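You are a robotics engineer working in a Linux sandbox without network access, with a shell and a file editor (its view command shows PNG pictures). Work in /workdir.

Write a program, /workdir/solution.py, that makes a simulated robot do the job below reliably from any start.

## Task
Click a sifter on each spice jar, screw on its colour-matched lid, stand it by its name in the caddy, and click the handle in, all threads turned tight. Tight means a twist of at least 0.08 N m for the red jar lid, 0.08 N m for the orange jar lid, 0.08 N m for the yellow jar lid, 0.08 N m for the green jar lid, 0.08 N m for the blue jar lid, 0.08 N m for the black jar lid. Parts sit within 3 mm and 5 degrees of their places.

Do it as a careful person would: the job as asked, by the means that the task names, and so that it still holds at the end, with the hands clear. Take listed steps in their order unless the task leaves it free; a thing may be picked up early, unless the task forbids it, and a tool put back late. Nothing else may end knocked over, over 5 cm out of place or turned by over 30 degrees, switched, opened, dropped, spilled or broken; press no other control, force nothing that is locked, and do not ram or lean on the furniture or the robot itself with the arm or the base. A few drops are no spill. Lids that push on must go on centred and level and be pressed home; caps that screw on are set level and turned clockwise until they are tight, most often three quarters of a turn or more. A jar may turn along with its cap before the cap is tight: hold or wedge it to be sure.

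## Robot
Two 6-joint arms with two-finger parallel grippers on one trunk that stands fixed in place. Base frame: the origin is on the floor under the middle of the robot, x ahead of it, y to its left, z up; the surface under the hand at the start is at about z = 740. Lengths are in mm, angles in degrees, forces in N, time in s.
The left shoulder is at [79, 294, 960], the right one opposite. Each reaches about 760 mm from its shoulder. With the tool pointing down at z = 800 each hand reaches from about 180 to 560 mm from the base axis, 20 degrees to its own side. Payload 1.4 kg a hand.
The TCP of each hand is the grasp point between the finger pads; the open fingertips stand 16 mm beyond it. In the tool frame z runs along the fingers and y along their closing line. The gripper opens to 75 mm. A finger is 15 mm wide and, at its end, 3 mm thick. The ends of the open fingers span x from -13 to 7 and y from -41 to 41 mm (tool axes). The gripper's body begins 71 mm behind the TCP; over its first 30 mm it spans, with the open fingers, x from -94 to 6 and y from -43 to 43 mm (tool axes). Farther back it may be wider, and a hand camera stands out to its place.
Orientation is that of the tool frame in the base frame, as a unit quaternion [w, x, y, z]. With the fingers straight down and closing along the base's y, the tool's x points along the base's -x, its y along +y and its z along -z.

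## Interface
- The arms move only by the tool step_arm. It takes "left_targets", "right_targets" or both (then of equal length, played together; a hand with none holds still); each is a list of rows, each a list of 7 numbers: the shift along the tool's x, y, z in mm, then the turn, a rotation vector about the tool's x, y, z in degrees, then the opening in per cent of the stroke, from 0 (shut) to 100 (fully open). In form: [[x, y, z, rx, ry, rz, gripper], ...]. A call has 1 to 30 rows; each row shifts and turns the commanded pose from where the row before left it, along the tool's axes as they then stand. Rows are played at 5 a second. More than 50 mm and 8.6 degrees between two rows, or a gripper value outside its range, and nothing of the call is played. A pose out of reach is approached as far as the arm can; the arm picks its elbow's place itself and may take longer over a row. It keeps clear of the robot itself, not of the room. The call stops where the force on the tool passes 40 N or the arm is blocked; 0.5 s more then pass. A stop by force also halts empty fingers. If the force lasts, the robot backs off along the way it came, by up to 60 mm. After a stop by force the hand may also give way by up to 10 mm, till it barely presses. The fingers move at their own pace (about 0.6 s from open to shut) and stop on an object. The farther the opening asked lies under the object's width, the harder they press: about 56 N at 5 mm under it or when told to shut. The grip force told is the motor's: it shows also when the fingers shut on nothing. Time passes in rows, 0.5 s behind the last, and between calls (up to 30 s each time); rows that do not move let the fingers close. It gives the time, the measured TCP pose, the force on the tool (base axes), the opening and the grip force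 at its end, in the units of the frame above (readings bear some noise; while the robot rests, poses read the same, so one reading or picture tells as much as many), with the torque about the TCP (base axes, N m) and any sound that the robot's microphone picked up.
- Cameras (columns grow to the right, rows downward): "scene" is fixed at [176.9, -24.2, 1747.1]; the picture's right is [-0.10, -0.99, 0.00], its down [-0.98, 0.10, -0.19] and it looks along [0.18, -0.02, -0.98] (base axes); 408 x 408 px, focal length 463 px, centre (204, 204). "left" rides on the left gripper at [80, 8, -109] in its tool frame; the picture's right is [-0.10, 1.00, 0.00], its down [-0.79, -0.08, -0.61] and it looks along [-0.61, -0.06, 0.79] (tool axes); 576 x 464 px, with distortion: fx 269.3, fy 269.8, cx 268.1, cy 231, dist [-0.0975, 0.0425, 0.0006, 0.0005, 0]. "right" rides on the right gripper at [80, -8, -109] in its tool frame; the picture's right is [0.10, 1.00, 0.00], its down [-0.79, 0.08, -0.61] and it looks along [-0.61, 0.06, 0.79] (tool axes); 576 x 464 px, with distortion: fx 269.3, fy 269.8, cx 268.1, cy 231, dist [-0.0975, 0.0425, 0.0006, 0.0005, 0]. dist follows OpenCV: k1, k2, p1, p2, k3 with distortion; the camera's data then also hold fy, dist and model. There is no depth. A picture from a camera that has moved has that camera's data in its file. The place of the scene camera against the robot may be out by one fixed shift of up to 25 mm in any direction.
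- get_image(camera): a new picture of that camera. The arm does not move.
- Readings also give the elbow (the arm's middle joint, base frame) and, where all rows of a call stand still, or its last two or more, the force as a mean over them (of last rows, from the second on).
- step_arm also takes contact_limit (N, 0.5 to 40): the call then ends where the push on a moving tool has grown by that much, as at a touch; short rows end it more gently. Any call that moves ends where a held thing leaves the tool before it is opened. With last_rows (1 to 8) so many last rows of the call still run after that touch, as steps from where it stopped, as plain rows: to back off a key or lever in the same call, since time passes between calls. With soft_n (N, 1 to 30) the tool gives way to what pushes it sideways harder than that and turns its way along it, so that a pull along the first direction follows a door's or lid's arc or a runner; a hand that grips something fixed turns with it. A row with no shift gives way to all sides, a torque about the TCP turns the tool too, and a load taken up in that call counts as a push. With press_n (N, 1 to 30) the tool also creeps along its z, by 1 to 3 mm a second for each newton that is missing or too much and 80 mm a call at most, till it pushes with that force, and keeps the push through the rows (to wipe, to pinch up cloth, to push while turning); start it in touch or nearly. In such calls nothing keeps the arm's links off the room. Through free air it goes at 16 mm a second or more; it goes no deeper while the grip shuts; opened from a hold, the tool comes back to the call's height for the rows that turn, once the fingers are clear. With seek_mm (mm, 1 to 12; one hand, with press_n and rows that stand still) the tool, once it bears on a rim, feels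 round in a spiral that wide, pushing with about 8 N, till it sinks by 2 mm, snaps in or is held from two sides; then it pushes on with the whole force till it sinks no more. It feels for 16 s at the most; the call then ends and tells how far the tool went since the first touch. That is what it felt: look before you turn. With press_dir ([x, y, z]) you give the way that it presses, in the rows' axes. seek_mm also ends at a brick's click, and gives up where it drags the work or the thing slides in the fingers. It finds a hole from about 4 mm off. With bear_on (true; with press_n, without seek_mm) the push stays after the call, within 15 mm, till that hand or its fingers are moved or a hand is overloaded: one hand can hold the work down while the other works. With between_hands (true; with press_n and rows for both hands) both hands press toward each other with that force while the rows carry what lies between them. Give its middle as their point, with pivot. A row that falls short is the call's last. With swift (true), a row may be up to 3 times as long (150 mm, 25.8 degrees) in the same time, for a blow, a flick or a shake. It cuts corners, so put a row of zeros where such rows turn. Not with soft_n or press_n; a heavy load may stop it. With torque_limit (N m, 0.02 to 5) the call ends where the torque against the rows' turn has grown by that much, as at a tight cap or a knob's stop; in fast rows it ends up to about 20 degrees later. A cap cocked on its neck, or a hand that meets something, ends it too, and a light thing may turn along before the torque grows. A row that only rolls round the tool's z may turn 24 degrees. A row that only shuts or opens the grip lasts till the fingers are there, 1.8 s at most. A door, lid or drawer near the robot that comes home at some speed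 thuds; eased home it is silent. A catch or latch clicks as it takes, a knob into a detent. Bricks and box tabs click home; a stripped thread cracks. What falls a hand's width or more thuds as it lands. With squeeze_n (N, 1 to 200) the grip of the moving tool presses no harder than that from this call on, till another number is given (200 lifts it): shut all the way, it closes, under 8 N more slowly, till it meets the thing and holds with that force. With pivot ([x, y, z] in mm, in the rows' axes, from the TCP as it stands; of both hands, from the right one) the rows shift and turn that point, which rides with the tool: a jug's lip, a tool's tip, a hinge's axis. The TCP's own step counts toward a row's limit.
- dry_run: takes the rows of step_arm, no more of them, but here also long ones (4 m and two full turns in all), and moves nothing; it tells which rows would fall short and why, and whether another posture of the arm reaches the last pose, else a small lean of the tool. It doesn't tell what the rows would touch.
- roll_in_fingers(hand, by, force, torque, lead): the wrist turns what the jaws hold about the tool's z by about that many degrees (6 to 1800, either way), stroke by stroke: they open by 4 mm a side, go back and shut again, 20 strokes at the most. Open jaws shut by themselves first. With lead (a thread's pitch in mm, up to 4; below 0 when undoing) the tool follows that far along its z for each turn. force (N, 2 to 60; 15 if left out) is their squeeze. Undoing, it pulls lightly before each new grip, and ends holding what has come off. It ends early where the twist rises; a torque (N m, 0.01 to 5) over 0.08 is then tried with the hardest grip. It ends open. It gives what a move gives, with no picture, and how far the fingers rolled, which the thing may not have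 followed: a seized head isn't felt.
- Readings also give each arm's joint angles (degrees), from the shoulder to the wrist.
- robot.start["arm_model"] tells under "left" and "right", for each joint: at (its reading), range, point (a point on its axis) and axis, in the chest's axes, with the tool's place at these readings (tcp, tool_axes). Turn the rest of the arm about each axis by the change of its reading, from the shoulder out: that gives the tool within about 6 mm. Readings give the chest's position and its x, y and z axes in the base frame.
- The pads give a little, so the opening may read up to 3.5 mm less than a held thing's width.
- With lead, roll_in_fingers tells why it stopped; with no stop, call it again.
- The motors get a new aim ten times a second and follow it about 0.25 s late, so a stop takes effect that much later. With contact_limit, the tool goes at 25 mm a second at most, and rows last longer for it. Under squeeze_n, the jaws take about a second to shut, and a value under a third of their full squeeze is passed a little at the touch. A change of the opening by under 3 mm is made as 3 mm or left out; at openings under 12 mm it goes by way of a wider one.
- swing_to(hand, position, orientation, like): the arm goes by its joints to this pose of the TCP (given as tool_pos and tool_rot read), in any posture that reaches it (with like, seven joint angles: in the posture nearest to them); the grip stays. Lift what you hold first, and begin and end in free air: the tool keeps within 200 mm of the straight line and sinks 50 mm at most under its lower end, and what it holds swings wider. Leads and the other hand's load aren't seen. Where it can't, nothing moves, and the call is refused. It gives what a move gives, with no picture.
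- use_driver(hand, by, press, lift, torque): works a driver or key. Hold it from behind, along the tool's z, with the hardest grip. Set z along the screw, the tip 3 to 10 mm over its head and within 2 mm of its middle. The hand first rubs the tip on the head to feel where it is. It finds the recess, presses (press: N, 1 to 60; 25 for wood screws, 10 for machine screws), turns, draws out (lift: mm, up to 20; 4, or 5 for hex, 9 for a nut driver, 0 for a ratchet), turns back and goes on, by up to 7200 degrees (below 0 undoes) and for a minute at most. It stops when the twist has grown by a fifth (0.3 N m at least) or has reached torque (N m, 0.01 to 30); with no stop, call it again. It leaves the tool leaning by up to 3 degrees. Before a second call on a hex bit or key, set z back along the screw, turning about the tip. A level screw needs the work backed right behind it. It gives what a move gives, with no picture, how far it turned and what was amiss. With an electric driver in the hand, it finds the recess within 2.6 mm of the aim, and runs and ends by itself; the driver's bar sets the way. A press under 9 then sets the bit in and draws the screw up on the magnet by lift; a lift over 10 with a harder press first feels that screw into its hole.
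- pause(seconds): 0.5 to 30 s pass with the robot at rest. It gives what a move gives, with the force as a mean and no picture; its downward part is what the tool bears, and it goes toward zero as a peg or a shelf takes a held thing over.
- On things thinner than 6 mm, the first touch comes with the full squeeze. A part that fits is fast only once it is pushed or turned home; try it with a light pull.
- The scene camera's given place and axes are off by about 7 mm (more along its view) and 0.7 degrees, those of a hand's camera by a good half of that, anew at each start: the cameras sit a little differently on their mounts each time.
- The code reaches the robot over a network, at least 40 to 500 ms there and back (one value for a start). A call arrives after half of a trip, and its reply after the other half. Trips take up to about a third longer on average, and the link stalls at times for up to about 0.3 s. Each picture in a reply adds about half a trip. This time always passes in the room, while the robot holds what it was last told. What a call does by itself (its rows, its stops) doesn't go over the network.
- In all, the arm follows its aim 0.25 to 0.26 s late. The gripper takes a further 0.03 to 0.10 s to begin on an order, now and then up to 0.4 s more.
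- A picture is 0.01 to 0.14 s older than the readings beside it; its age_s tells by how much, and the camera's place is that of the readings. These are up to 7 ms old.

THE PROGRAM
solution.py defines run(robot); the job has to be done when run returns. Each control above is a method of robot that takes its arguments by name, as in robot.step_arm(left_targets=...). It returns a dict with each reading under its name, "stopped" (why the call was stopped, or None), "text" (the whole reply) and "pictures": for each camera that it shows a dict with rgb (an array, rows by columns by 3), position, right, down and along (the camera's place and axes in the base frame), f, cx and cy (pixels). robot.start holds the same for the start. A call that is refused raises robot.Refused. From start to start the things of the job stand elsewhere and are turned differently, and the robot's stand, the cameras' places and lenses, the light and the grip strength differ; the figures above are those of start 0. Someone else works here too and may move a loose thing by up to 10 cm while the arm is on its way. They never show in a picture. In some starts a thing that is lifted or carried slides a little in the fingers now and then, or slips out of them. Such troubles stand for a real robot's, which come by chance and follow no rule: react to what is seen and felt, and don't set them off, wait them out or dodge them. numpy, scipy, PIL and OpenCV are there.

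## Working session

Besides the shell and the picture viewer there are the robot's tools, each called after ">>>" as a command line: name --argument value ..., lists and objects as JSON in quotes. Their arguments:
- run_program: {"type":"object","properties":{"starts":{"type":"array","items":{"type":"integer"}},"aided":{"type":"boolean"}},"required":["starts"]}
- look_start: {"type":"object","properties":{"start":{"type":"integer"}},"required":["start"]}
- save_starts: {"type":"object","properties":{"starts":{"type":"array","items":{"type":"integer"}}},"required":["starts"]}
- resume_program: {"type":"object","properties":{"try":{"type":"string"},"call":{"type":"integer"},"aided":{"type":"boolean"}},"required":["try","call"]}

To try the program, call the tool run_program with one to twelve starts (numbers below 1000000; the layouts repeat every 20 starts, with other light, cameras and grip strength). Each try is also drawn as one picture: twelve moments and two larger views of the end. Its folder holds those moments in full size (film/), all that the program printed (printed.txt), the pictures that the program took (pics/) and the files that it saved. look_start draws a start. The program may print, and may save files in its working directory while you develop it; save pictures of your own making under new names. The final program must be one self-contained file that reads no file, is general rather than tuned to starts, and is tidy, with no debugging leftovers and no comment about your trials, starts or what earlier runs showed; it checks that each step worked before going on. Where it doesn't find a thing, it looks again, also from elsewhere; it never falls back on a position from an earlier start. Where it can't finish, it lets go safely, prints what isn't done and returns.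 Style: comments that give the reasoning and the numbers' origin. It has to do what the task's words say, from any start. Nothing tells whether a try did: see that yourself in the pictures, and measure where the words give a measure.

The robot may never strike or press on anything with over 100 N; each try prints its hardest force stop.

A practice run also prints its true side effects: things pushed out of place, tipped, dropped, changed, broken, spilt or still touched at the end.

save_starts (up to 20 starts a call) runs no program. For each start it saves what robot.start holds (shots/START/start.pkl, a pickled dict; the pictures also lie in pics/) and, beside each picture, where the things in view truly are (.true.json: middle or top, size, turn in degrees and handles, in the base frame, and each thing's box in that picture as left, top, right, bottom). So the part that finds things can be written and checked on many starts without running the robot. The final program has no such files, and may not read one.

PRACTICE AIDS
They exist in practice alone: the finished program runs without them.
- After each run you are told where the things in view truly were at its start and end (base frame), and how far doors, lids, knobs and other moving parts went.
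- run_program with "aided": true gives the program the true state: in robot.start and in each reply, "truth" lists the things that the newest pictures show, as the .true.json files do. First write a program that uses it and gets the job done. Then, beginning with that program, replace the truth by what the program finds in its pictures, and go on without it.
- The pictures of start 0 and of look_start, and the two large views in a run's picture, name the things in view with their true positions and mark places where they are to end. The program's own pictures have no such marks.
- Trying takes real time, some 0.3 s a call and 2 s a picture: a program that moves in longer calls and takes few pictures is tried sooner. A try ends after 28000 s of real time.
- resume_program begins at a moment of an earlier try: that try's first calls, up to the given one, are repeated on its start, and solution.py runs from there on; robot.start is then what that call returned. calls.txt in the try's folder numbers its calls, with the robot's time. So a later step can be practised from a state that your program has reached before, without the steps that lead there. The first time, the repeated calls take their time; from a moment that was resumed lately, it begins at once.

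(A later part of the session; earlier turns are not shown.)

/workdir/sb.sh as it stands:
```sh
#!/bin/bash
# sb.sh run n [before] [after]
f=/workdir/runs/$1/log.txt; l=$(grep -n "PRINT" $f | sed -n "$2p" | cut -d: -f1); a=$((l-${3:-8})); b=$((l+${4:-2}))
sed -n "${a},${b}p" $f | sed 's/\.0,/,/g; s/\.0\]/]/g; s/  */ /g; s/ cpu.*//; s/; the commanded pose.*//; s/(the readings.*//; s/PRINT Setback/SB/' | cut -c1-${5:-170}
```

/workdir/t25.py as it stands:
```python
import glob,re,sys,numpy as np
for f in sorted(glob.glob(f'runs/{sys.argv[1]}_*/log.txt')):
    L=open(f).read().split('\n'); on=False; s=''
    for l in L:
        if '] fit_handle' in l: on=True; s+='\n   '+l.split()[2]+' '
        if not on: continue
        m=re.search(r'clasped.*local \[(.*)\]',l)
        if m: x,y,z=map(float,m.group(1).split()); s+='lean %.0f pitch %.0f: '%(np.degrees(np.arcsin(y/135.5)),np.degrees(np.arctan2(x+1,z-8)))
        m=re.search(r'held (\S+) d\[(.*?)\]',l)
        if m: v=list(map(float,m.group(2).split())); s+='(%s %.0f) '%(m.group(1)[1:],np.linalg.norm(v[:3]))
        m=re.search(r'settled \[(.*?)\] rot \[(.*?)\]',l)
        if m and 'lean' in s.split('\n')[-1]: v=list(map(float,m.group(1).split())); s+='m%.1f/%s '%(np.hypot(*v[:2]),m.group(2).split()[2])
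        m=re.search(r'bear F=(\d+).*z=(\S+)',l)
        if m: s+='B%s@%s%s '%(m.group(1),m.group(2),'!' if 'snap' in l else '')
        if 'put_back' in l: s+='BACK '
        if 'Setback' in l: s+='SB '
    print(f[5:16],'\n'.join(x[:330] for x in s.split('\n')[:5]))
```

```bash
cd /workdir; sed -i 's/        m=re.search(r.bear F=/        m=re.search(r"sank.*z=(\\S+)",l)\n        if m: s+="v"+m.group(1)+" "\n        m=re.search(r\x27bear F=/' t25.py; sed -i 's/x\[:330\]/x[:700]/' t25.py; python t25.py 024; for s in 0 1 2 3 4 5 16 17; do echo $s $(grep -o "FALLEN [a-z]* jar [-0-9.]*" runs/024_start$s/log.txt | awk '{printf "%s:%s ",substr($2,1,3),$4}'); done; grep -c RETAKE runs/024*/log.txt
```

```text
024_start0/ 
   L lean -24 pitch -1: (.74 1) (.69 0) (.57 0) m0.7/-0.4 v22.3 v7.6 B8@9.0 B0@8.5 (.72 0) (.65 0) (.64 0) m0.6/-0.4 v20.2 v9.9 B8@9.1 B0@8.2 BACK (.74 1) (.68 0) (.70 0) m0.2/-0.5 v13.9 v5.5 B8@5.3 B0@4.7 
   L lean -24 pitch -1: (.76 1) (.65 0) (.57 0) m0.4/-0.6 v20.5 v8.7 B8@9.3 B0@8.5 B0@7.5! 
024_start1/ 
   L lean -44 pitch 37: (.71 1) (.79 0) (.68 0) m0.4/0.1 v23.4 v12.9 B8@10.3 B0@11.2 (.68 2) (.75 1) (.67 0) m0.8/0.3 v23.3 v9.4 B8@10.0 B0@9.5 BACK (.72 0) (.67 0) (.68 0) m1.4/0.1 v14.1 v4.6 B8@6.0 B0@5.1 
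   L lean -44 pitch 36: (.80 1) (.69 0) (.71 0) m0.9/0. v22.2 v14.4 B8@10.2 B0@8.4! 
024_start16 
   L lean -0 pitch 12: (.56 2) (.59 1) (.56 1) m0.3/-0. v22.2 v8.4 B8@6.4 B0@6.6 (.65 0) (.62 0) (.57 0) m1.1/-0.3 v26.5 (.59 0) m0.6/-0.3 v26.3 v25.4 (.56 0) m0.2/-0. v21.9 v7.3 B8@6.6 B0@6.2 BACK (.52 0) (.64 0) (.43 1) m1.0/0.1 v19.6 (.48 0) m6.6/0.2 (.60 0) m3.4/-0. (.47 0) m1.8/-0.4 v19.4 (.66 1) (.66 0) (.55 0) m0.5/0.1 v8.1 v7.4 B8@1.3 B0@2.0 
   L lean -7 pitch 10: (.49 2) SB (.87 1) BACK (.49 0) (.52 1) (.50 0) m0.7/0.1 v21.5 (.47 0) m0.3/-0.1 v21.7 (.44 1) m1.7/-0.2 v22.4 (.47 0) m2.9/-0.4 (.48 0) (.49 0) (.52 0) m1.0/0. v21.2 (.47 0) m0.5/0.2 v21.6 (.49 0) m1.1/-0.2 v16.3 v3.9 B8@3.3 B0@3.6 
   L SB 
   L SB 
024_start17 
   L lean 28 pitch 22: (.69 1) (.63 0) (.71 0) m0.9/0.3 v21.6 v9.8 B8@9.5 B0@8.9 (.71 1) (.69 0) (.67 0) m0.5/-0. v22.7 v9.7 B8@9.1 B0@8.5 BACK (.80 0) (.89 1) (.85 0) m0.7/0.3 v13.9 v3.7 B8@4.7 B0@3.7 
   L lean 28 pitch 23: (.62 2) (.67 0) (.62 0) m0.8/0.5 v27.5 (.69 0) m0.4/0.5 v24.7 v10.7 B8@9.8 B0@9.0 B0@8.1! 
024_start2/ 
   L lean -24 pitch 3: (.82 1) (.73 0) (.66 0) m0.2/0.1 v27.7 (.66 0) m1.0/0.1 v22.7 v11.2 B8@7.9 B0@8.1 (.79 1) (.66 0) (.60 0) m0.4/-0.1 v22.2 v9.7 B8@8.8 B0@8.9 BACK (.81 1) (.82 0) (.78 0) m1.2/0.3 v12.3 v5.2 B8@4.8 B0@4.2 
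   L lean -25 pitch 2: (.75 4) (.71 1) (.64 0) m0.7/0.5 v23.6 v12.0 B8@11.6 B0@10.5! 
024_start3/ 
   L lean -26 pitch 15: (.69 1) SB (.00 0) BACK (.72 0) (.79 0) (.78 1) m1.7/-0.1 v23.0 (.74 2) m0.5/-0.6 v14.0 v5.4 B8@4.8 B0@5.2 
   L lean -27 pitch 14: (.72 2) SB (.00 0) BACK (.76 0) (.77 0) (.74 0) m0.9/0.3 v13.7 v5.1 B8@4.5 B0@5.0 
   L lean -59 pitch -8: (.71 1) (.72 0) (.72 0) m0.4/0.2 v24.3 v12.7 B8@9.2 B0@10.0 (.77 0) (.66 0) (.68 0) m1.4/-0.3 v28.2 (.72 1) m1.6/-0.7 v27.5 (.73 0) m0.4/-0. v28.0 (.77 0) m0.4/0.4 v28.0 (.73 0) (.70 0) (.70 0) m0.2/-0.1 v25.2 v12.9 B8@9.7 B0@9.9 BACK (.76 1) (.86 0) (.78 0) m1.1/-0.3 v11.6 v4.8 B8@5.1 B0@5.0 
   L lean -60 pitch -9: (.73 1) (.75 0) (.73 0) m0.4/0.3 v27.9 (.73 0) m1.5/0.5 v22.6 v9.8 B8@9.5 B0@10.1 B0@8.6! 
024_start4/ 
   L lean -35 pitch 9: (.61 1) (.61 0) (.60 0) m0.2/0. v28.9 (.60 0) m2.4/0.1 v20.0 v8.7 B8@7.6 B0@8.4 (.61 0) (.61 0) (.64 0) m1.1/-0.2 v20.1 v8.9 B8@7.8 B0@9.0 BACK (.73 0) (.63 0) (.53 0) m2.0/0.3 v19.2 (.53 0) m0.8/0.1 v21.3 (.61 0) m1.7/0.2 v19.9 (.61 1) m3.1/-0.4 (.71 1) SB (.00 0) BACK (.73 0) (.66 0) (.54 0) m2.1/0.5 v15.1 v4.0 B8@2.0 B0@4.0 
   L lean -33 pitch 14: (.64 1) (.72 1) (.67 0) m0.5/0.1 v27.7 (.69 0) m1.0/0.3 v23.2 v9.6 B8@7.9 B0@9.4 (.65 1) (.73 0) (.69 0) m0.2/0.6 v28.3 (.63 0) m0.4/0.4 v21.3 v11.8 B8@7.7 B0@9.3 BACK (.69 0) (.58 0) (.52 0) m0.9/0.8 v9.8 v5.4 B8@3.0 B0@3.8 
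   L lean -34 pitch 14: (.57 2) (.70 0) (.71 0) m0.4/-0.4 v20.4 v10.3 B8@8.0 B0@9.0 B0@8.5! 
024_start5/ 
   R lean 55 pitch 30: (.35 2) SB BACK (.71 21) (.63 0) (.63 0) m5.0/0.2 (.62 0) m5.8/-0.1 (.68 0) m2.3/-0.3 v23.9 (.84 6) m3.5/-0.6 (.81 0) (.76 1) (.82 0) m2.9/-0.7 (.82 0) m1.2/-0.1 v22.5 (.84 1) m1.1/-0.1 v22.2 (.85 0) m5.1/-0.6 (.80 0) (.75 0) (.84 1) m2.4/-0.2 v24.2 (.82 0) m3.1/0.2 (.81 0) m0.3/0.2 v21.8 (.82 0) m2.4/0.3 v23.0 SB BACK (.75 0) (.75 0) (.83 0) m1.5/0. v23.3 (.80 0) m1.0/-0.2 v22.0 (.83 0) m2.0/-0.1 v21.7 (.87 0) m0.4/-0.4 v22.4 (.80 0) (.83 0) (.86 0) m1.3/-0.4 v20.0 (.85 0) m1.9/-0.1 v22.3 (.83 0) m2.1/0.3 v22.4 (.84 0) m1.1/-0.3 v15.1 v11.3 SB BACK (.75 0) (.82 0) (.87 0) m3.7/0. (.83 0) m1.8/0. v19.1 (.86 0) m4.2/0.4 (.84 0) m3.1/0.1 (.82 0) (.80 0) (.84 0) m1.7/-0.6
   R SB 
   R SB 
0 gre:0.96 gre:0.94 gre:0.90 gre:0.92 gre:-1.00 gre:-1.00 gre:0.92 gre:0.95 gre:0.93 gre:0.94 gre:0.88 gre:0.83 red:-1.00 red:-1.00 red:0.81 red:0.74 red:0.92 red:0.91 red:0.96
1 blu:0.96 blu:0.90 blu:0.88 blu:0.88 blu:-1.00 blu:-1.00 blu:0.91 blu:0.74 blu:0.70 blu:0.86 blu:0.68 blu:0.91 ora:0.88 ora:0.89 ora:0.88 ora:0.88 red:0.58 red:0.29 red:0.19 red:0.32 red:0.25 red:-1.00 red:0.00
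2 bla:0.90 bla:0.83 bla:0.92 bla:0.85 bla:-1.00 bla:-1.00 bla:0.85 bla:-1.00 bla:0.87 bla:0.87 bla:0.85 bla:0.91 bla:0.78 yel:0.90 yel:-1.00 yel:0.95 yel:0.94 yel:0.75 yel:0.85 yel:0.82 yel:0.81
3 red:0.96 red:0.97 red:0.98 red:0.97 red:-1.00 red:-1.00 gre:0.94 gre:0.79 gre:0.87 gre:0.85 gre:0.79 gre:0.86 gre:0.88 gre:0.85 gre:0.80 red:0.91 red:0.90 red:0.91 red:0.97 red:0.93 red:0.94 red:0.74 red:0.73
4 ora:0.96 ora:1.00 ora:0.93 ora:0.98 ora:0.88 ora:0.96 blu:0.94 blu:0.96 blu:0.96 blu:0.90 blu:0.90 blu:0.85 blu:0.90 blu:0.91 ora:0.84 ora:-1.00 ora:0.92 ora:0.81 ora:0.80 ora:0.96 ora:0.82 ora:0.78
5 yel:0.95 yel:0.89 yel:0.87 yel:0.93 yel:0.98 yel:0.91 yel:0.93 yel:0.97 yel:0.98 bla:0.79 bla:0.92 bla:0.92 yel:0.91 bla:0.83 bla:0.91 bla:0.87 bla:0.90 bla:0.81 bla:0.85 yel:-1.00 yel:-1.00 yel:0.90 yel:0.99 yel:0.97 yel:0.92 yel:0.90 yel:0.87
16 ora:0.94 ora:0.98 ora:0.99 ora:0.98 ora:-1.00 ora:-1.00 blu:0.96 blu:0.96 blu:0.96 blu:0.94 blu:0.92 blu:0.88 blu:0.92 blu:0.91 blu:0.95 ora:0.98 ora:0.92 ora:0.97 ora:0.92 ora:0.99
17 yel:0.92 yel:0.92 bla:0.90 bla:0.88 bla:0.86 bla:0.92 bla:0.92 bla:0.86 yel:0.96 yel:-1.00 yel:-1.00 yel:0.60 yel:0.72
runs/024_start0/log.txt:0
runs/024_start1/log.txt:0
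runs/024_start16/log.txt:0
runs/024_start17/log.txt:0
runs/024_start2/log.txt:0
runs/024_start3/log.txt:0
runs/024_start4/log.txt:3
runs/024_start5/log.txt:0
```

```bash
cd /workdir; ./sb.sh 024_start3 1 6 8 170; echo; ./sb.sh 024_start16 1 5 6 170; echo; ./sb.sh 024_start16 2 8 14 170;  echo; ./sb.sh 024_start4 2 5 8 170
```

```text
[241|503] fit_handle L
[245|516] pic 58 left n=7 sup=0.94 dhand [-0.1 -0.2 -0. ]
[248|522] settled [0.9 0.4 1.1] rot [-0.4 0. -0.1]
[250|524] clasped w=16.9 local [ 29.9 -60.3 125.5]
[251|526] insert L caddy 30 9
[253|530] pic 59 left n=8 sup=0.84 dhand [-0.1 -0.1 -0.3] held 0.69 d[-0.2 -0.8 -0.4 0.4 0.1 -0.1] MISSED blue jar
[253|530] SB: the blue jar is gone from its place, and may be in the way
[253|530] overview
[256|540] pic 60 scene n=18 sup=0.95 held 0.00 d[ 0. 0. 0. -0. 0. 0.]
[256|540] put_back L
[256|540] insert L stand 22.0 4.0
[259|548] pic 61 left n=10 sup=0.93 dhand [-0.2 0.7 1.2] held 0.72 d[ 0.1 -0.2 -0.2 0.1 0.1 -0. ]
[261|551] pic 62 left n=6 sup=0.90 dhand [0.4 0.7 0.5] held 0.79 d[-0.2 0.2 0.1 -0.1 -0.1 0. ]
[263|554] pic 63 left n=6 sup=0.92 dhand [ 0.1 0.2 -0.2] held 0.78 d[ 0.9 -0.4 -0.3 0.1 0.3 -0. ]
[267|560] settled [-1.4 1. 0.2] rot [ 0.2 0.4 -0.1]

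[232|562] pic 56 left n=12 sup=0.97 dhand [-0.6 -0.4 -0.1]
[233|566] settled [0.6 0.4 1.3] rot [-0.1 -0.1 0.1]
[235|568] clasped w=16.9 local [ 22. -17. 140.7]
[236|571] insert L caddy 30.0 9.0
[238|575] pic 57 left n=12 sup=0.99 dhand [-0. -0.1 -0.3] held 0.49 d[ 0.4 -1.6 -0.2 0.6 0.2 -0.1] MISSED yellow jar
[238|575] SB: the yellow jar is gone from its place, and may be in the way
[238|575] overview
[241|587] pic 58 scene n=21 sup=0.95 held 0.87 d[ 0.8 -0.1 0.1 0. 0.5 0. ]
[241|587] put_back L
[241|587] insert L stand 22.0 4.0
[244|597] pic 59 left n=15 sup=0.96 dhand [-0.4 0.2 0.4] held 0.49 d[ 0.1 0.3 0.1 -0.1 0. -0. ]
[246|602] pic 60 left n=14 sup=0.97 dhand [-0.4 0.3 -0.3] held 0.52 d[ 0.7 0. 0. -0. 0.2 -0. ]

[288|684] pic 69 left n=12 sup=0.96 dhand [-0.2 -0.4 -0.3] held 0.49 d[-0.1 -0.2 -0.1 0.1 -0. -0. ]
[292|692] settled [-1. -0.5 0.1] rot [ 0.1 0.4 -0.2]
[293|696] sank [ 0.6 -0.4 3.3] z=16.3
[294|699] sank [-0.1 -0.2 -0. ] z=3.9
[295|700] bear F=8 miss [-0.5 1.2 -0.7] z=3.3 hd=-105 ft [-1.5 1. 7.3] tq=-0.020 w=16.9 
[296|702] bear F=0 miss [-0.9 0.3 0.4] z=3.6 hd=-105 ft [-1.2 0.3 -1.2] tq=0.000 w=16.9 
[298|705] fit_handle L [ 2.5 0.8 143.1] [0. 0. 7.]
[300|708] pic 70 left n=12 sup=0.97 dhand [-0. 0.4 0.6]
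[300|708] SB: the handle isn't to be seen in its place
[300|708] overview
[303|717] pic 71 scene n=21 sup=0.95
[303|717] fit_handle L [ -3.4 0.3 142.8] [0. 0. 7.]
[305|723] pic 72 left n=5 sup=0.86 dhand [-0.2 -0.6 0.2]
[305|723] SB: the handle isn't to be seen in its place
[305|723] overview
[307|728] pic 73 scene n=21 sup=0.95
[307|728] PRINT handle False
[307|728] END

[211|435] sank [1.1 0.8 7. ] z=19.9
[213|436] pic 53 left n=3 sup=0.69 dhand [-0.9 0.2 -1.5] held 0.61 d[-0.4 0.4 0.2 -0.2 -0.2 0. ]
[217|444] settled [-2.9 1.1 -3.9] rot [ 0.4 0.5 -0.4]
[220|449] RETAKE
[221|449] pic 55 left n=6 sup=0.89 dhand [-0.6 0. -1. ] held 0.71 d[ 1. -0.7 -0.4 0.3 0.4 -0.1] MISSED stand
[221|449] SB: the stand isn't to be seen in its place
[221|449] overview
[223|456] pic 56 scene n=20 sup=0.93 held 0.00 d[ 0. 0. 0. 0. 0. -0.]
[223|456] put_back L
[223|456] insert L stand 22.0 4.0
[225|462] pic 57 left n=5 sup=0.84 dhand [-0.2 -0. -0.1] held 0.73 d[ 0. -0.1 0.1 0.1 0.1 -0. ]
[227|466] pic 58 left n=3 sup=0.72 dhand [ 0.2 -1.6 1.5] held 0.66 d[-0.2 0.3 0.1 -0.2 -0.1 0. ]
[229|468] pic 59 left n=3 sup=0.59 dhand [-0.7 0.3 -1.2] held 0.54 d[-0. 0.1 -0. -0. 0. 0. ]
[233|475] settled [-0.8 1.9 -6.6] rot [0.1 0.1 0.5]
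```

```bash
cd /workdir && wc -l src/*.py && ls runs | tail -30
```

```text
   208 src/a_geom.py
   170 src/b_belief.py
   291 src/c_arm.py
   381 src/d_measure.py
   145 src/e_find.py
   292 src/f_room.py
   309 src/g_plan.py
   589 src/h_job.py
  2385 total
020_start64
020_start65
020_start66
020_start67
020_start68
020_start69
020_start70
020_start71
021_start72
021_start73
021_start74
021_start75
021_start76
021_start77
021_start78
021_start79
021_start80
021_start81
021_start82
021_start83
022_start77
023_start77
024_start0
024_start1
024_start16
024_start17
024_start2
024_start3
024_start4
024_start5
```

```bash
cd /workdir && cat src/h_job.py | sed -n 1,420p
```

```text
# --------------------------------------------------------------------------
# Skills
# --------------------------------------------------------------------------

SQUEEZE = {"sifter": 45, "lid": 56, "jar": 56, "handle": 56}        # N; the pads pass on 0.8 of it as a push
WEIGHT = {"sifter": 0.0, "lid": 0.1, "jar": 1.2, "handle": 0.6}     # N, by how far each pulls the hand down
PULSE = np.array([0.3, 0.55, 0.8, 1, 1, 1, 0.7, 0.4, 0.15, 0])      # a push, row by row
TIGHT = 0.09        # N m over the free running twist; 0.08 are asked for


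class Hands(Planner):
    def park(self, arm):
        """Out to the side, where it is clear of the other arm and of the scene camera's view."""
        if not arm.parked:
            side = SIDE[arm.hand]
            arm.glide(self.route(arm, pointing([200, 480 * side, 1000], 50 * side)))
            arm.parked = True

    def travel(self, arm, goal):
        self.park(next(other for other in self.arms if other is not arm))
        arm.parked = False
        arm.glide(self.route(arm, goal))

    def overview(self):
        for arm in self.arms:
            self.park(arm)
        return self.look_from_above()

    def expect(self, arm, thing, may_be_hidden=False):
        """Look, and make sure that this thing, and what the hand holds, are where they should be."""
        if arm.held and not arm.still_holds():
            raise Setback(f"the {arm.held} slipped out")
        before = thing.at
        survey = self.look(arm)
        if arm.held and not survey.sees(arm.held):
            raise Setback(f"the {arm.held} doesn't lie in the fingers as it should")
        if thing in self.missed or not (may_be_hidden or survey.sees(thing)):
            self.missed.add(thing)
            raise Setback(f"the {thing} isn't to be seen in its place")
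        if apart(thing.at, before) > 12:
            raise Setback(f"the {thing} has been moved")

    def approach(self, arm, thing, goal, offset):
        """Stop at offset from the pose that goal gives, with a look before the way down: the thing
        that the hand is going to, or one near it, may have been moved in the meantime."""
        self.attempt = Attempt((arm.held or thing).kind, arm, goal())
        hover = shifted(goal(), offset)
        lookout = self.lookout(arm, hover)
        self.travel(arm, lookout)
        self.expect(arm, thing)
        self.check_room(arm, thing, goal())
        if lookout is not hover:
            self.travel(arm, shifted(goal(), offset))
            self.expect(arm, thing, may_be_hidden=True)
            self.check_room(arm, thing, goal())

    def check_room(self, arm, thing, pose):
        for other in self.missed:
            if apart(other.at, pose) < 200:
                raise Setback(f"the {other} is gone from its place, and may be in the way")
        if self.obstacles(thing).clearance(pose, hand_points(max(arm.width, arm.opening * STROKE / 100))) < -4:
            raise Setback(f"something is in the way of the {arm.hand} hand")

    def aimed(self, arm, base, heading):
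        """The tool's pose, at this heading, that has the held thing upright with its underside at base."""
        local = arm.held.local()
        axis = local[:3, 2]
        pose = pointing([0, 0, 0], heading, np.degrees(np.arctan2(-axis[0], -axis[2])))
        pose = frame(turn=np.degrees(np.cross(pose[:3, :3] @ axis, UP))) @ pose
        return shifted(pose, base - (pose @ local)[:3, 3])

    def clasp(self, arm, thing):
        """Shut the fingers on a thing and note how it lies between them."""
        arm.grip(0, squeeze_n=SQUEEZE[thing.kind])
        arm.send([], rest=2)
        if abs(arm.width - (width_of(thing) - 1.5)) > 3:      # the pads give by 1.5 mm
            raise Setback(f"the fingers shut to {arm.width:.0f} mm on the {thing}")
        local = inverse(arm.pose()) @ thing.pose() @ (FALLEN if thing.fallen else np.eye(4))
        # The pads centre it and square it up.
        if thing is self.handle:
            axis, bite = local[:3, 0], UP * GRIP_Z
        else:
            axis, bite = local[:3, 2], UP * bite_height(thing, 0)
        centred = carry(local, bite) * [1, 0, 1]
        local = frame(turn=rot(np.degrees(np.cross(axis, axis * [1, 0, 1]))) @ local[:3, :3])
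        thing.put(shifted(local, centred - carry(local, bite)), [0.6, 0.3, 0.6, 0.1, 0.1, 0.1], arm)
        thing.may_turn([0, 1, 0], BITE, 0.4)
        thing.may_turn(local[:3, 0], BITE, 1.3 if thing is self.handle else 0.3)
        arm.take(thing, WEIGHT[thing.kind])
        arm.fumbles = 0

    def close_in(self, arm, thing, goal, offset, opening):
        """Put the open fingers round a thing, in the pose that goal gives."""
        arm.open_to(opening)
        self.approach(arm, thing, goal, offset)
        arm.slide(goal(), mm=9)
        arm.settle(goal(), BITE, 1.0, tries=2)

    def pick(self, arm, thing, pitch, heading):
        self.close_in(arm, thing, lambda: grasp(thing, thing.at, heading, pitch),
                      UP * headroom(thing, pitch), width_of(thing) + SPARE)
        self.clasp(arm, thing)

    def let_go(self, arm, rise=42.0, spare=SPARE):
        """Open and leave: straight up, or back along the fingers from the handle's bar."""
        way, spare = (-arm.pose()[:3, 2], 2 * SPARE) if arm.held is self.handle else (UP, spare)
        with contextlib.suppress(Setback):
            arm.ease_off(arm.pose())
        arm.take(None, 0.0)
        arm.grip(arm.width + spare)
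        away = arm.reachable(shifted(arm.pose(), way * rise))
        if away is not None:
            arm.slide(away, mm=12)

    def set_down(self, arm, place, heading):
        thing = arm.held
        self.approach(arm, thing, lambda: self.aimed(arm, place, heading), UP * 18)
        if any(gap_to(t, place) < width_of(thing) / 2 + 4 for t in self.known if t.holder is None):
            raise Setback(f"the place for setting the {thing} down is taken")
        arm.slide(self.aimed(arm, place - UP * 2, heading), mm=3)
        thing.stand(*thing.at[:2])
        self.let_go(arm, headroom(thing))
        self.expect(arm, thing, may_be_hidden=True)

    def shift(self, thing, place, here):
        with self.supposing(thing, place):
            _, arm, pitch, taking, setting = shared(here, self.holds(thing, place, list(here)))
        self.pick(arm, thing, pitch, taking)
        self.set_down(arm, place, setting)

    def lay_down(self, arm, pose):
        """Let go in a pose that has the load on the table, from where it may roll or topple."""
        self.travel(arm, raised(pose, 18))
        arm.slide(raised(pose, -1), mm=3)
        self.note_fall(arm.held)
        self.let_go(arm, 55)

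    def lay_anew(self, jar, arm, pitch, taking, pose):
        self.pick(arm, jar, pitch, taking)
        self.lay_down(arm, pose)

    def insert(self, arm, goal, seat, mouth, depth):
        """Lower the held thing into or over something. goal gives the tool's pose for a height of
        its underside; it has gone in once it sinks from mouth to depth under a light push."""
        push, within = (4.0, 2.0) if seat.kind == "jar" else (8.0, 3.0)     # N and mm; the rim is 7 mm up or more
        arm.heard = ""
        for attempt in range(12):
            if attempt % 4 == 0:
                self.approach(arm, seat, lambda: goal(depth), UP * (mouth + 20 - depth))
            point = arm.held.local()[:3, 3]
            arm.slide(goal(mouth + 4), mm=5)
            self.expect(arm, seat, may_be_hidden=True)
            # If it keeps landing on the rim, the picture misleads: feel round it in a widening spiral.
            aside = level(137.5 * attempt, (1.2 if arm.held is self.handle else 0.8) * np.sqrt(max(attempt - 1, 0)))
            if arm.settle(shifted(goal(mouth + 3), aside), point, 0.6, tries=4) > 2.5:
                continue
            if arm.held is self.handle:     # only a tap at first: a hard landing would roll it between the pads
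                arm.steer(shifted(goal(mouth - 9), aside), point, mm=1.5, rest=2)
                if arm.miss(goal(mouth - 9), point)[2] > 5.5:
                    continue
            arm.steer(shifted(goal(depth), aside), point, mm=1.5)
            if arm.miss(goal(depth), point)[2] < max(mouth - depth - 7, 7):
                arm.bear([goal(depth)] * 2, [push / 2, push], point, rest=1)
                if arm.miss(goal(depth), point)[2] < within + attempt / 6:
                    return
                arm.take(arm.held, WEIGHT[arm.held.kind])
            self.belief.loosen(seat.index, Thing.ON_TABLE * 0.7)        # the touch may have shifted it
        raise Setback(f"the {arm.held} keeps landing on the rim of the {seat}")

    def press_home(self, arm, pose, forces):
        """Push harder and harder until something clicks. Each push rises and falls within one call,
        since the controller takes a hand that stays far short of its aim for blocked."""
        for force in forces:
            if not arm.has_clicked():
                with contextlib.suppress(Setback):
                    arm.bear([pose] * len(PULSE), force * PULSE, arm.held.local()[:3, 3])
        return arm.has_clicked()

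    def click_sifter(self, sifter, jar, arm, pitch, taking, setting):
        def goal(height):
            return self.aimed(arm, jar.at + UP * height, setting)

        self.pick(arm, sifter, pitch, taking)
        self.insert(arm, goal, jar, JAR_H, SIFTER_RESTS)
        if not self.press_home(arm, goal(SIFTED_H - SIFTER_H), (22, 27, 32)):      # it takes about 18 N
            raise Setback(f"the sifter didn't click on the {jar}")
        self.sifters.remove(sifter)
        jar.top = "sifter"
        self.belief.loosen(jar.index, Thing.ON_TABLE)
        self.let_go(arm, 35)
        self.expect(arm, jar)

    def put_lid_on(self, jar, arm, taking, span):
        def goal(height):
            return self.aimed(arm, jar.at + UP * height, span[1])

        self.pick(arm, self.lid_of(jar), 0, taking)
        self.insert(arm, goal, jar, SIFTED_H, LID_RESTS)
        self.lids.remove(arm.held)
        jar.top = "lid"
        self.turn_lid(arm, jar, span)

    def lid_grasp(self, jar, heading):
        return grasp(self.lid_of(jar), jar.at + UP * lid_height(jar.turned), heading, 0)

    def clasp_lid(self, arm, jar):
        self.lid_of(jar).put(frame(jar.at + UP * lid_height(jar.turned)), np.zeros(6))
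        self.clasp(arm, self.lid_of(jar))

    def tighten(self, jar, arm, span):
        """Go on with a lid whose turning was broken off."""
        self.close_in(arm, jar, lambda: self.lid_grasp(jar, span[1]), UP * 42, TURN_OPENING)
        self.clasp_lid(arm, jar)
        self.turn_lid(arm, jar, span)

    def turn_lid(self, arm, jar, span):
        """Turn clockwise, in strokes, until the lid is on its seat and the twist has twice in a row been TIGHT
        over what it is while the lid runs free. The hand bears down on the lid, which holds the jar by its friction
        on the table, with 4 to 7 mN m a newton: at 26 N, the jar turns along only once the lid is tight, and
        before its thread can strip."""
        lid, heading, free, twists = arm.held, span[1], [], []
        self.belief.loosen(jar.index, Thing.ON_TABLE)
        # The controller takes a hand that stays 115 mm short of its aim for blocked.
        hardest = 95 * 30 / np.linalg.norm(twist(arm.pose(), arm.pushing_aim(arm.pose(), 30))[:3])
        while not jar.fast:
            if heading < span[0] + 12:
                arm.ease_off(self.aimed(arm, lid.at, heading))
                self.wind_back(arm, jar, span)
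                heading = span[1]
            running = jar.turned < 385      # the twist rises over the last 40 degrees before the seat
            step = min(67 if running else 20, heading - span[0])
            force = 10 if running else min(26 if jar.turned < 560 else 31, hardest)
            shares = np.linspace(0, 1, int(step / 7) + 3)[1:]
            poses = [self.aimed(arm, jar.at + UP * lid_height(jar.turned + turn), heading - turn)
                     for turn in step * shares]
            arm.bear(poses, np.interp(shares, [0, 0.6], [-arm.lift, force]), lid.local()[:3, 3], rest=2)
            if not arm.still_holds():
                raise Setback(f"the fingers slipped off the {lid}")
            heading, jar.turned = heading - step, jar.turned + step
            (free if running else twists).append(arm.twist)
            if running and apart(lid.at, jar.at) > 7:
                raise Setback(f"the {jar} leans under the hand")
            if not running and apart(lid.at, jar.at) > 4:       # a jar that turns along also wanders
                jar.stand(*lid.at[:2])
            jar.fast = jar.turned > 450 and len(twists) > 1 and min(twists[-2:]) - np.median(free or [0.03]) > TIGHT
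            if jar.turned > 720 and not jar.fast:
                print(f"The {lid} is down on its seat, but its twist reads only {max(twists):.2f} N m.")
                jar.fast = True
        arm.ease_off(self.aimed(arm, lid.at, heading))
        jar.stand(*lid.at[:2])
        self.let_go(arm)
        self.expect(arm, jar)

    def wind_back(self, arm, jar, span):
        arm.take(None, 0.0)
        arm.grip(TURN_OPENING)
        start = attitude(arm.pose())[0]
        sweep = (span[1] - start) % 360
        arm.glide([self.lid_grasp(jar, start + sweep * share) for share in eased(sweep / 7)])
        arm.settle(self.lid_grasp(jar, span[1]), BITE, 1.0, tries=2)
        self.clasp_lid(arm, jar)

    def stand_in_well(self, jar, arm, pitch, taking, setting):
        def goal(height):
            return self.aimed(arm, self.well(jar, height), setting)

        self.pick(arm, jar, pitch, taking)
        self.insert(arm, goal, self.caddy, CADDY_SIZE[2], WELL_FLOOR)
        jar.put(frame([*WELLS[jar.colour], WELL_FLOOR]), [0.5, 0.5, 0.5, 1, 1, 0.01], self.caddy)
        self.belief.loosen(self.caddy.index, Thing.ON_TABLE * 0.5)
        self.let_go(arm, spare=11)      # the next jar's lid is 20 mm away
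        self.expect(arm, jar)

    def handle_pose(self, holder, seat, height):
        """The tool's pose that has the handle over this seat of its holder, its legs' ends at height."""
        return holder.pose() @ frame(UP * height, seat[:3, :3]) @ inverse(self.handle.local())

    def fit_handle(self, arm, grip, seat):
        handle, caddy, in_stand = self.handle, self.caddy, self.handle.holder is self.stand
        self.close_in(arm, handle, lambda: handle.pose() @ grip, -45 * (handle.pose() @ grip)[:3, 2],
                      width_of(handle) + 2 * SPARE)
        self.clasp(arm, handle)
        arm.heard = ""
        if in_stand:
            arm.slide(raised(arm.pose(), STAND_SIZE[2] + 12), mm=5)
            self.insert(arm, lambda z: self.handle_pose(caddy, seat, z), caddy, CADDY_SIZE[2], HANDLE_RESTS)
        handle.fast = self.press_home(arm, self.handle_pose(caddy, seat, HANDLE_FLOOR), (20, 26, 32))   # about 15 N
        handle.put(seat, [0.3, 0.3, 3, 0.5, 0.3, 0.3], caddy)
        self.let_go(arm)
        self.expect(arm, handle)
        if not handle.fast:
            raise Setback("the handle didn't click in")

    def put_back(self, arm):
        """Put the handle back in its stand, or anything else down on a free place nearby."""
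        thing = arm.held
        arm.fumbles += 1
        if arm.fumbles > 3:
            self.lay_aside(arm)
        elif thing is self.handle:
            seat = frame(UP * STAND_FLOOR)
            self.insert(arm, lambda z: self.handle_pose(self.stand, seat, z), self.stand, STAND_SIZE[2], STAND_FLOOR)
            thing.put(seat, LOOSE_IN_STAND, self.stand)
            self.let_go(arm)
        else:
            pitch = attitude(self.aimed(arm, thing.at, 0))[1]
            here = {(arm, pitch): (0, 0)}
            place = self.halfway(thing, here, here)
            if place is None:
                raise Setback(f"there is no room to set the {thing} down")
            self.set_down(arm, place, self.holds(thing, place, here)[arm, pitch][1])

    def lay_aside(self, arm):
        """The last resort: lower the load, as it hangs, onto the nearest free place."""
        thing, hull, obstacles = arm.held, hull_of(arm), self.obstacles()
        lowered = raised(arm.pose(), TABLE - carry(arm.pose(), hull)[:, 2].min())
        places, gaps = self.spots(thing, 15)
        for place in places[np.argsort(distances(places, thing.at) - 10 * np.minimum(gaps, 60))]:
            turned = frame(turn=[0, 0, bearing(place - arm.chain.foot) - bearing(thing.at - arm.chain.foot)])
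            pose = frame(place) @ turned @ shifted(lowered, [*-thing.at[:2], -TABLE])
            if comfort(arm, raised(pose, 10), hull, obstacles) is not None:
                self.lay_down(arm, pose)
                return
        raise Setback(f"there is no room to lay the {thing} down")

    def carries(self, arm):
        return arm.held in self.things and arm.held.holder is arm

    def note_fall(self, thing):
        """Look for a fallen thing below the hand; the handle may have dropped back into its holes."""
        if thing is self.handle:
            holder = min(self.stand, self.caddy, key=lambda holder: apart(holder.at, thing.at))
            thing.put(frame(UP * (STAND_FLOOR if holder is self.stand else HANDLE_RESTS)), LOOSE_IN_STAND, holder)
        else:
            thing.stand(*thing.at[:2])
        self.missed.add(thing)

    def unclasp(self):
        """Open the hands that have lost their load, or that hold something fixed."""
        for arm in self.arms:
            if self.carries(arm):
                if arm.still_holds():
                    arm.take(arm.held, WEIGHT[arm.held.kind])
                    continue
                self.note_fall(arm.held)
            if arm.held or arm.opening == 0:
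                self.let_go(arm)


# --------------------------------------------------------------------------
# The job
# --------------------------------------------------------------------------

# Places (for the left arm; mirrored for the right), heading, pitch and lean from which a hand's camera
# looks the table over. They differ in every joint, which tells the joints' errors apart.
LOOKOUTS = (((310, 100, 955), -5, 5, 0), ((420, 110, 955), 5, 22, -10), ((330, 280, 940), 15, 10, 10),
            ((320, 30, 935), -70, 10, -12), ((340, 60, 935), 35, 15, 0))
# Places whose surroundings together cover what the hands can reach.
DISTRICTS = np.array([(280, 0), (300, -250), (330, -480), (560, -400), (600, -130), (600, 200), (300, 280)], float)
MOST_STEPS, MOST_SETBACKS = 120, 30     # the job takes some 30 steps


class Job(Hands):
    def __init__(self, robot):
        super().__init__(robot)
        self.searches = 0

    def get_bearings(self):
        survey = self.overview()
        for arm in self.arms:
            side = SIDE[arm.hand]
            for (x, y, z), heading, pitch, lean in LOOKOUTS:
                self.travel(arm, pointing([x, y * side, z], heading * side, pitch, lean * side))
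                self.look(arm)
        if not self.known:
            raise Setback("nothing of the job is to be seen")
        survey.view.pose = self.scene_camera(self.belief.mean)
        self.map_table(survey.view)

    def comb_table(self):
        """Look everywhere for what hasn't been found, each time from another side."""
        self.searches += 1
        self.overview()
        for place in DISTRICTS:
            views = list(self.viewpoints(place))
            if views and len(self.known) < len(self.things):
                arm, pose = views[self.searches % len(views)]
                self.travel(arm, pose)
                self.look(arm)

    def find_missed(self):
        """Look for what isn't in its place: from above, then from close by and from several sides."""
        if self.missed:
            self.overview()
        for thing in [t for t in self.things if t in self.missed]:
            for arm, pose in self.viewpoints(thing.at) if thing in self.missed else ():
                if thing in self.missed:
                    self.travel(arm, pose)
                    self.look(arm)
            if thing in self.missed:
                print(f"The {thing} can't be found.")
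                self.missed.discard(thing)
                # The handle is tall: keep clear of where it may still be.
                thing.put(thing.pose() if thing is self.handle else None, np.zeros(6))

    def keen(self, arm):
        """Changing arms takes time."""
        return 0.0 if arm.parked else 0.6

    def nearest_foot(self, point):
        return min(apart(point, arm.chain.foot) for arm in self.arms)

    def jars_at_hand(self):
        return [thing for thing in self.loose() if thing.kind == "jar"]

    def relays(self, thing, here, there):
        """No one grip serves at both ends: set the thing down in between."""
        place = self.halfway(thing, here, there)
```

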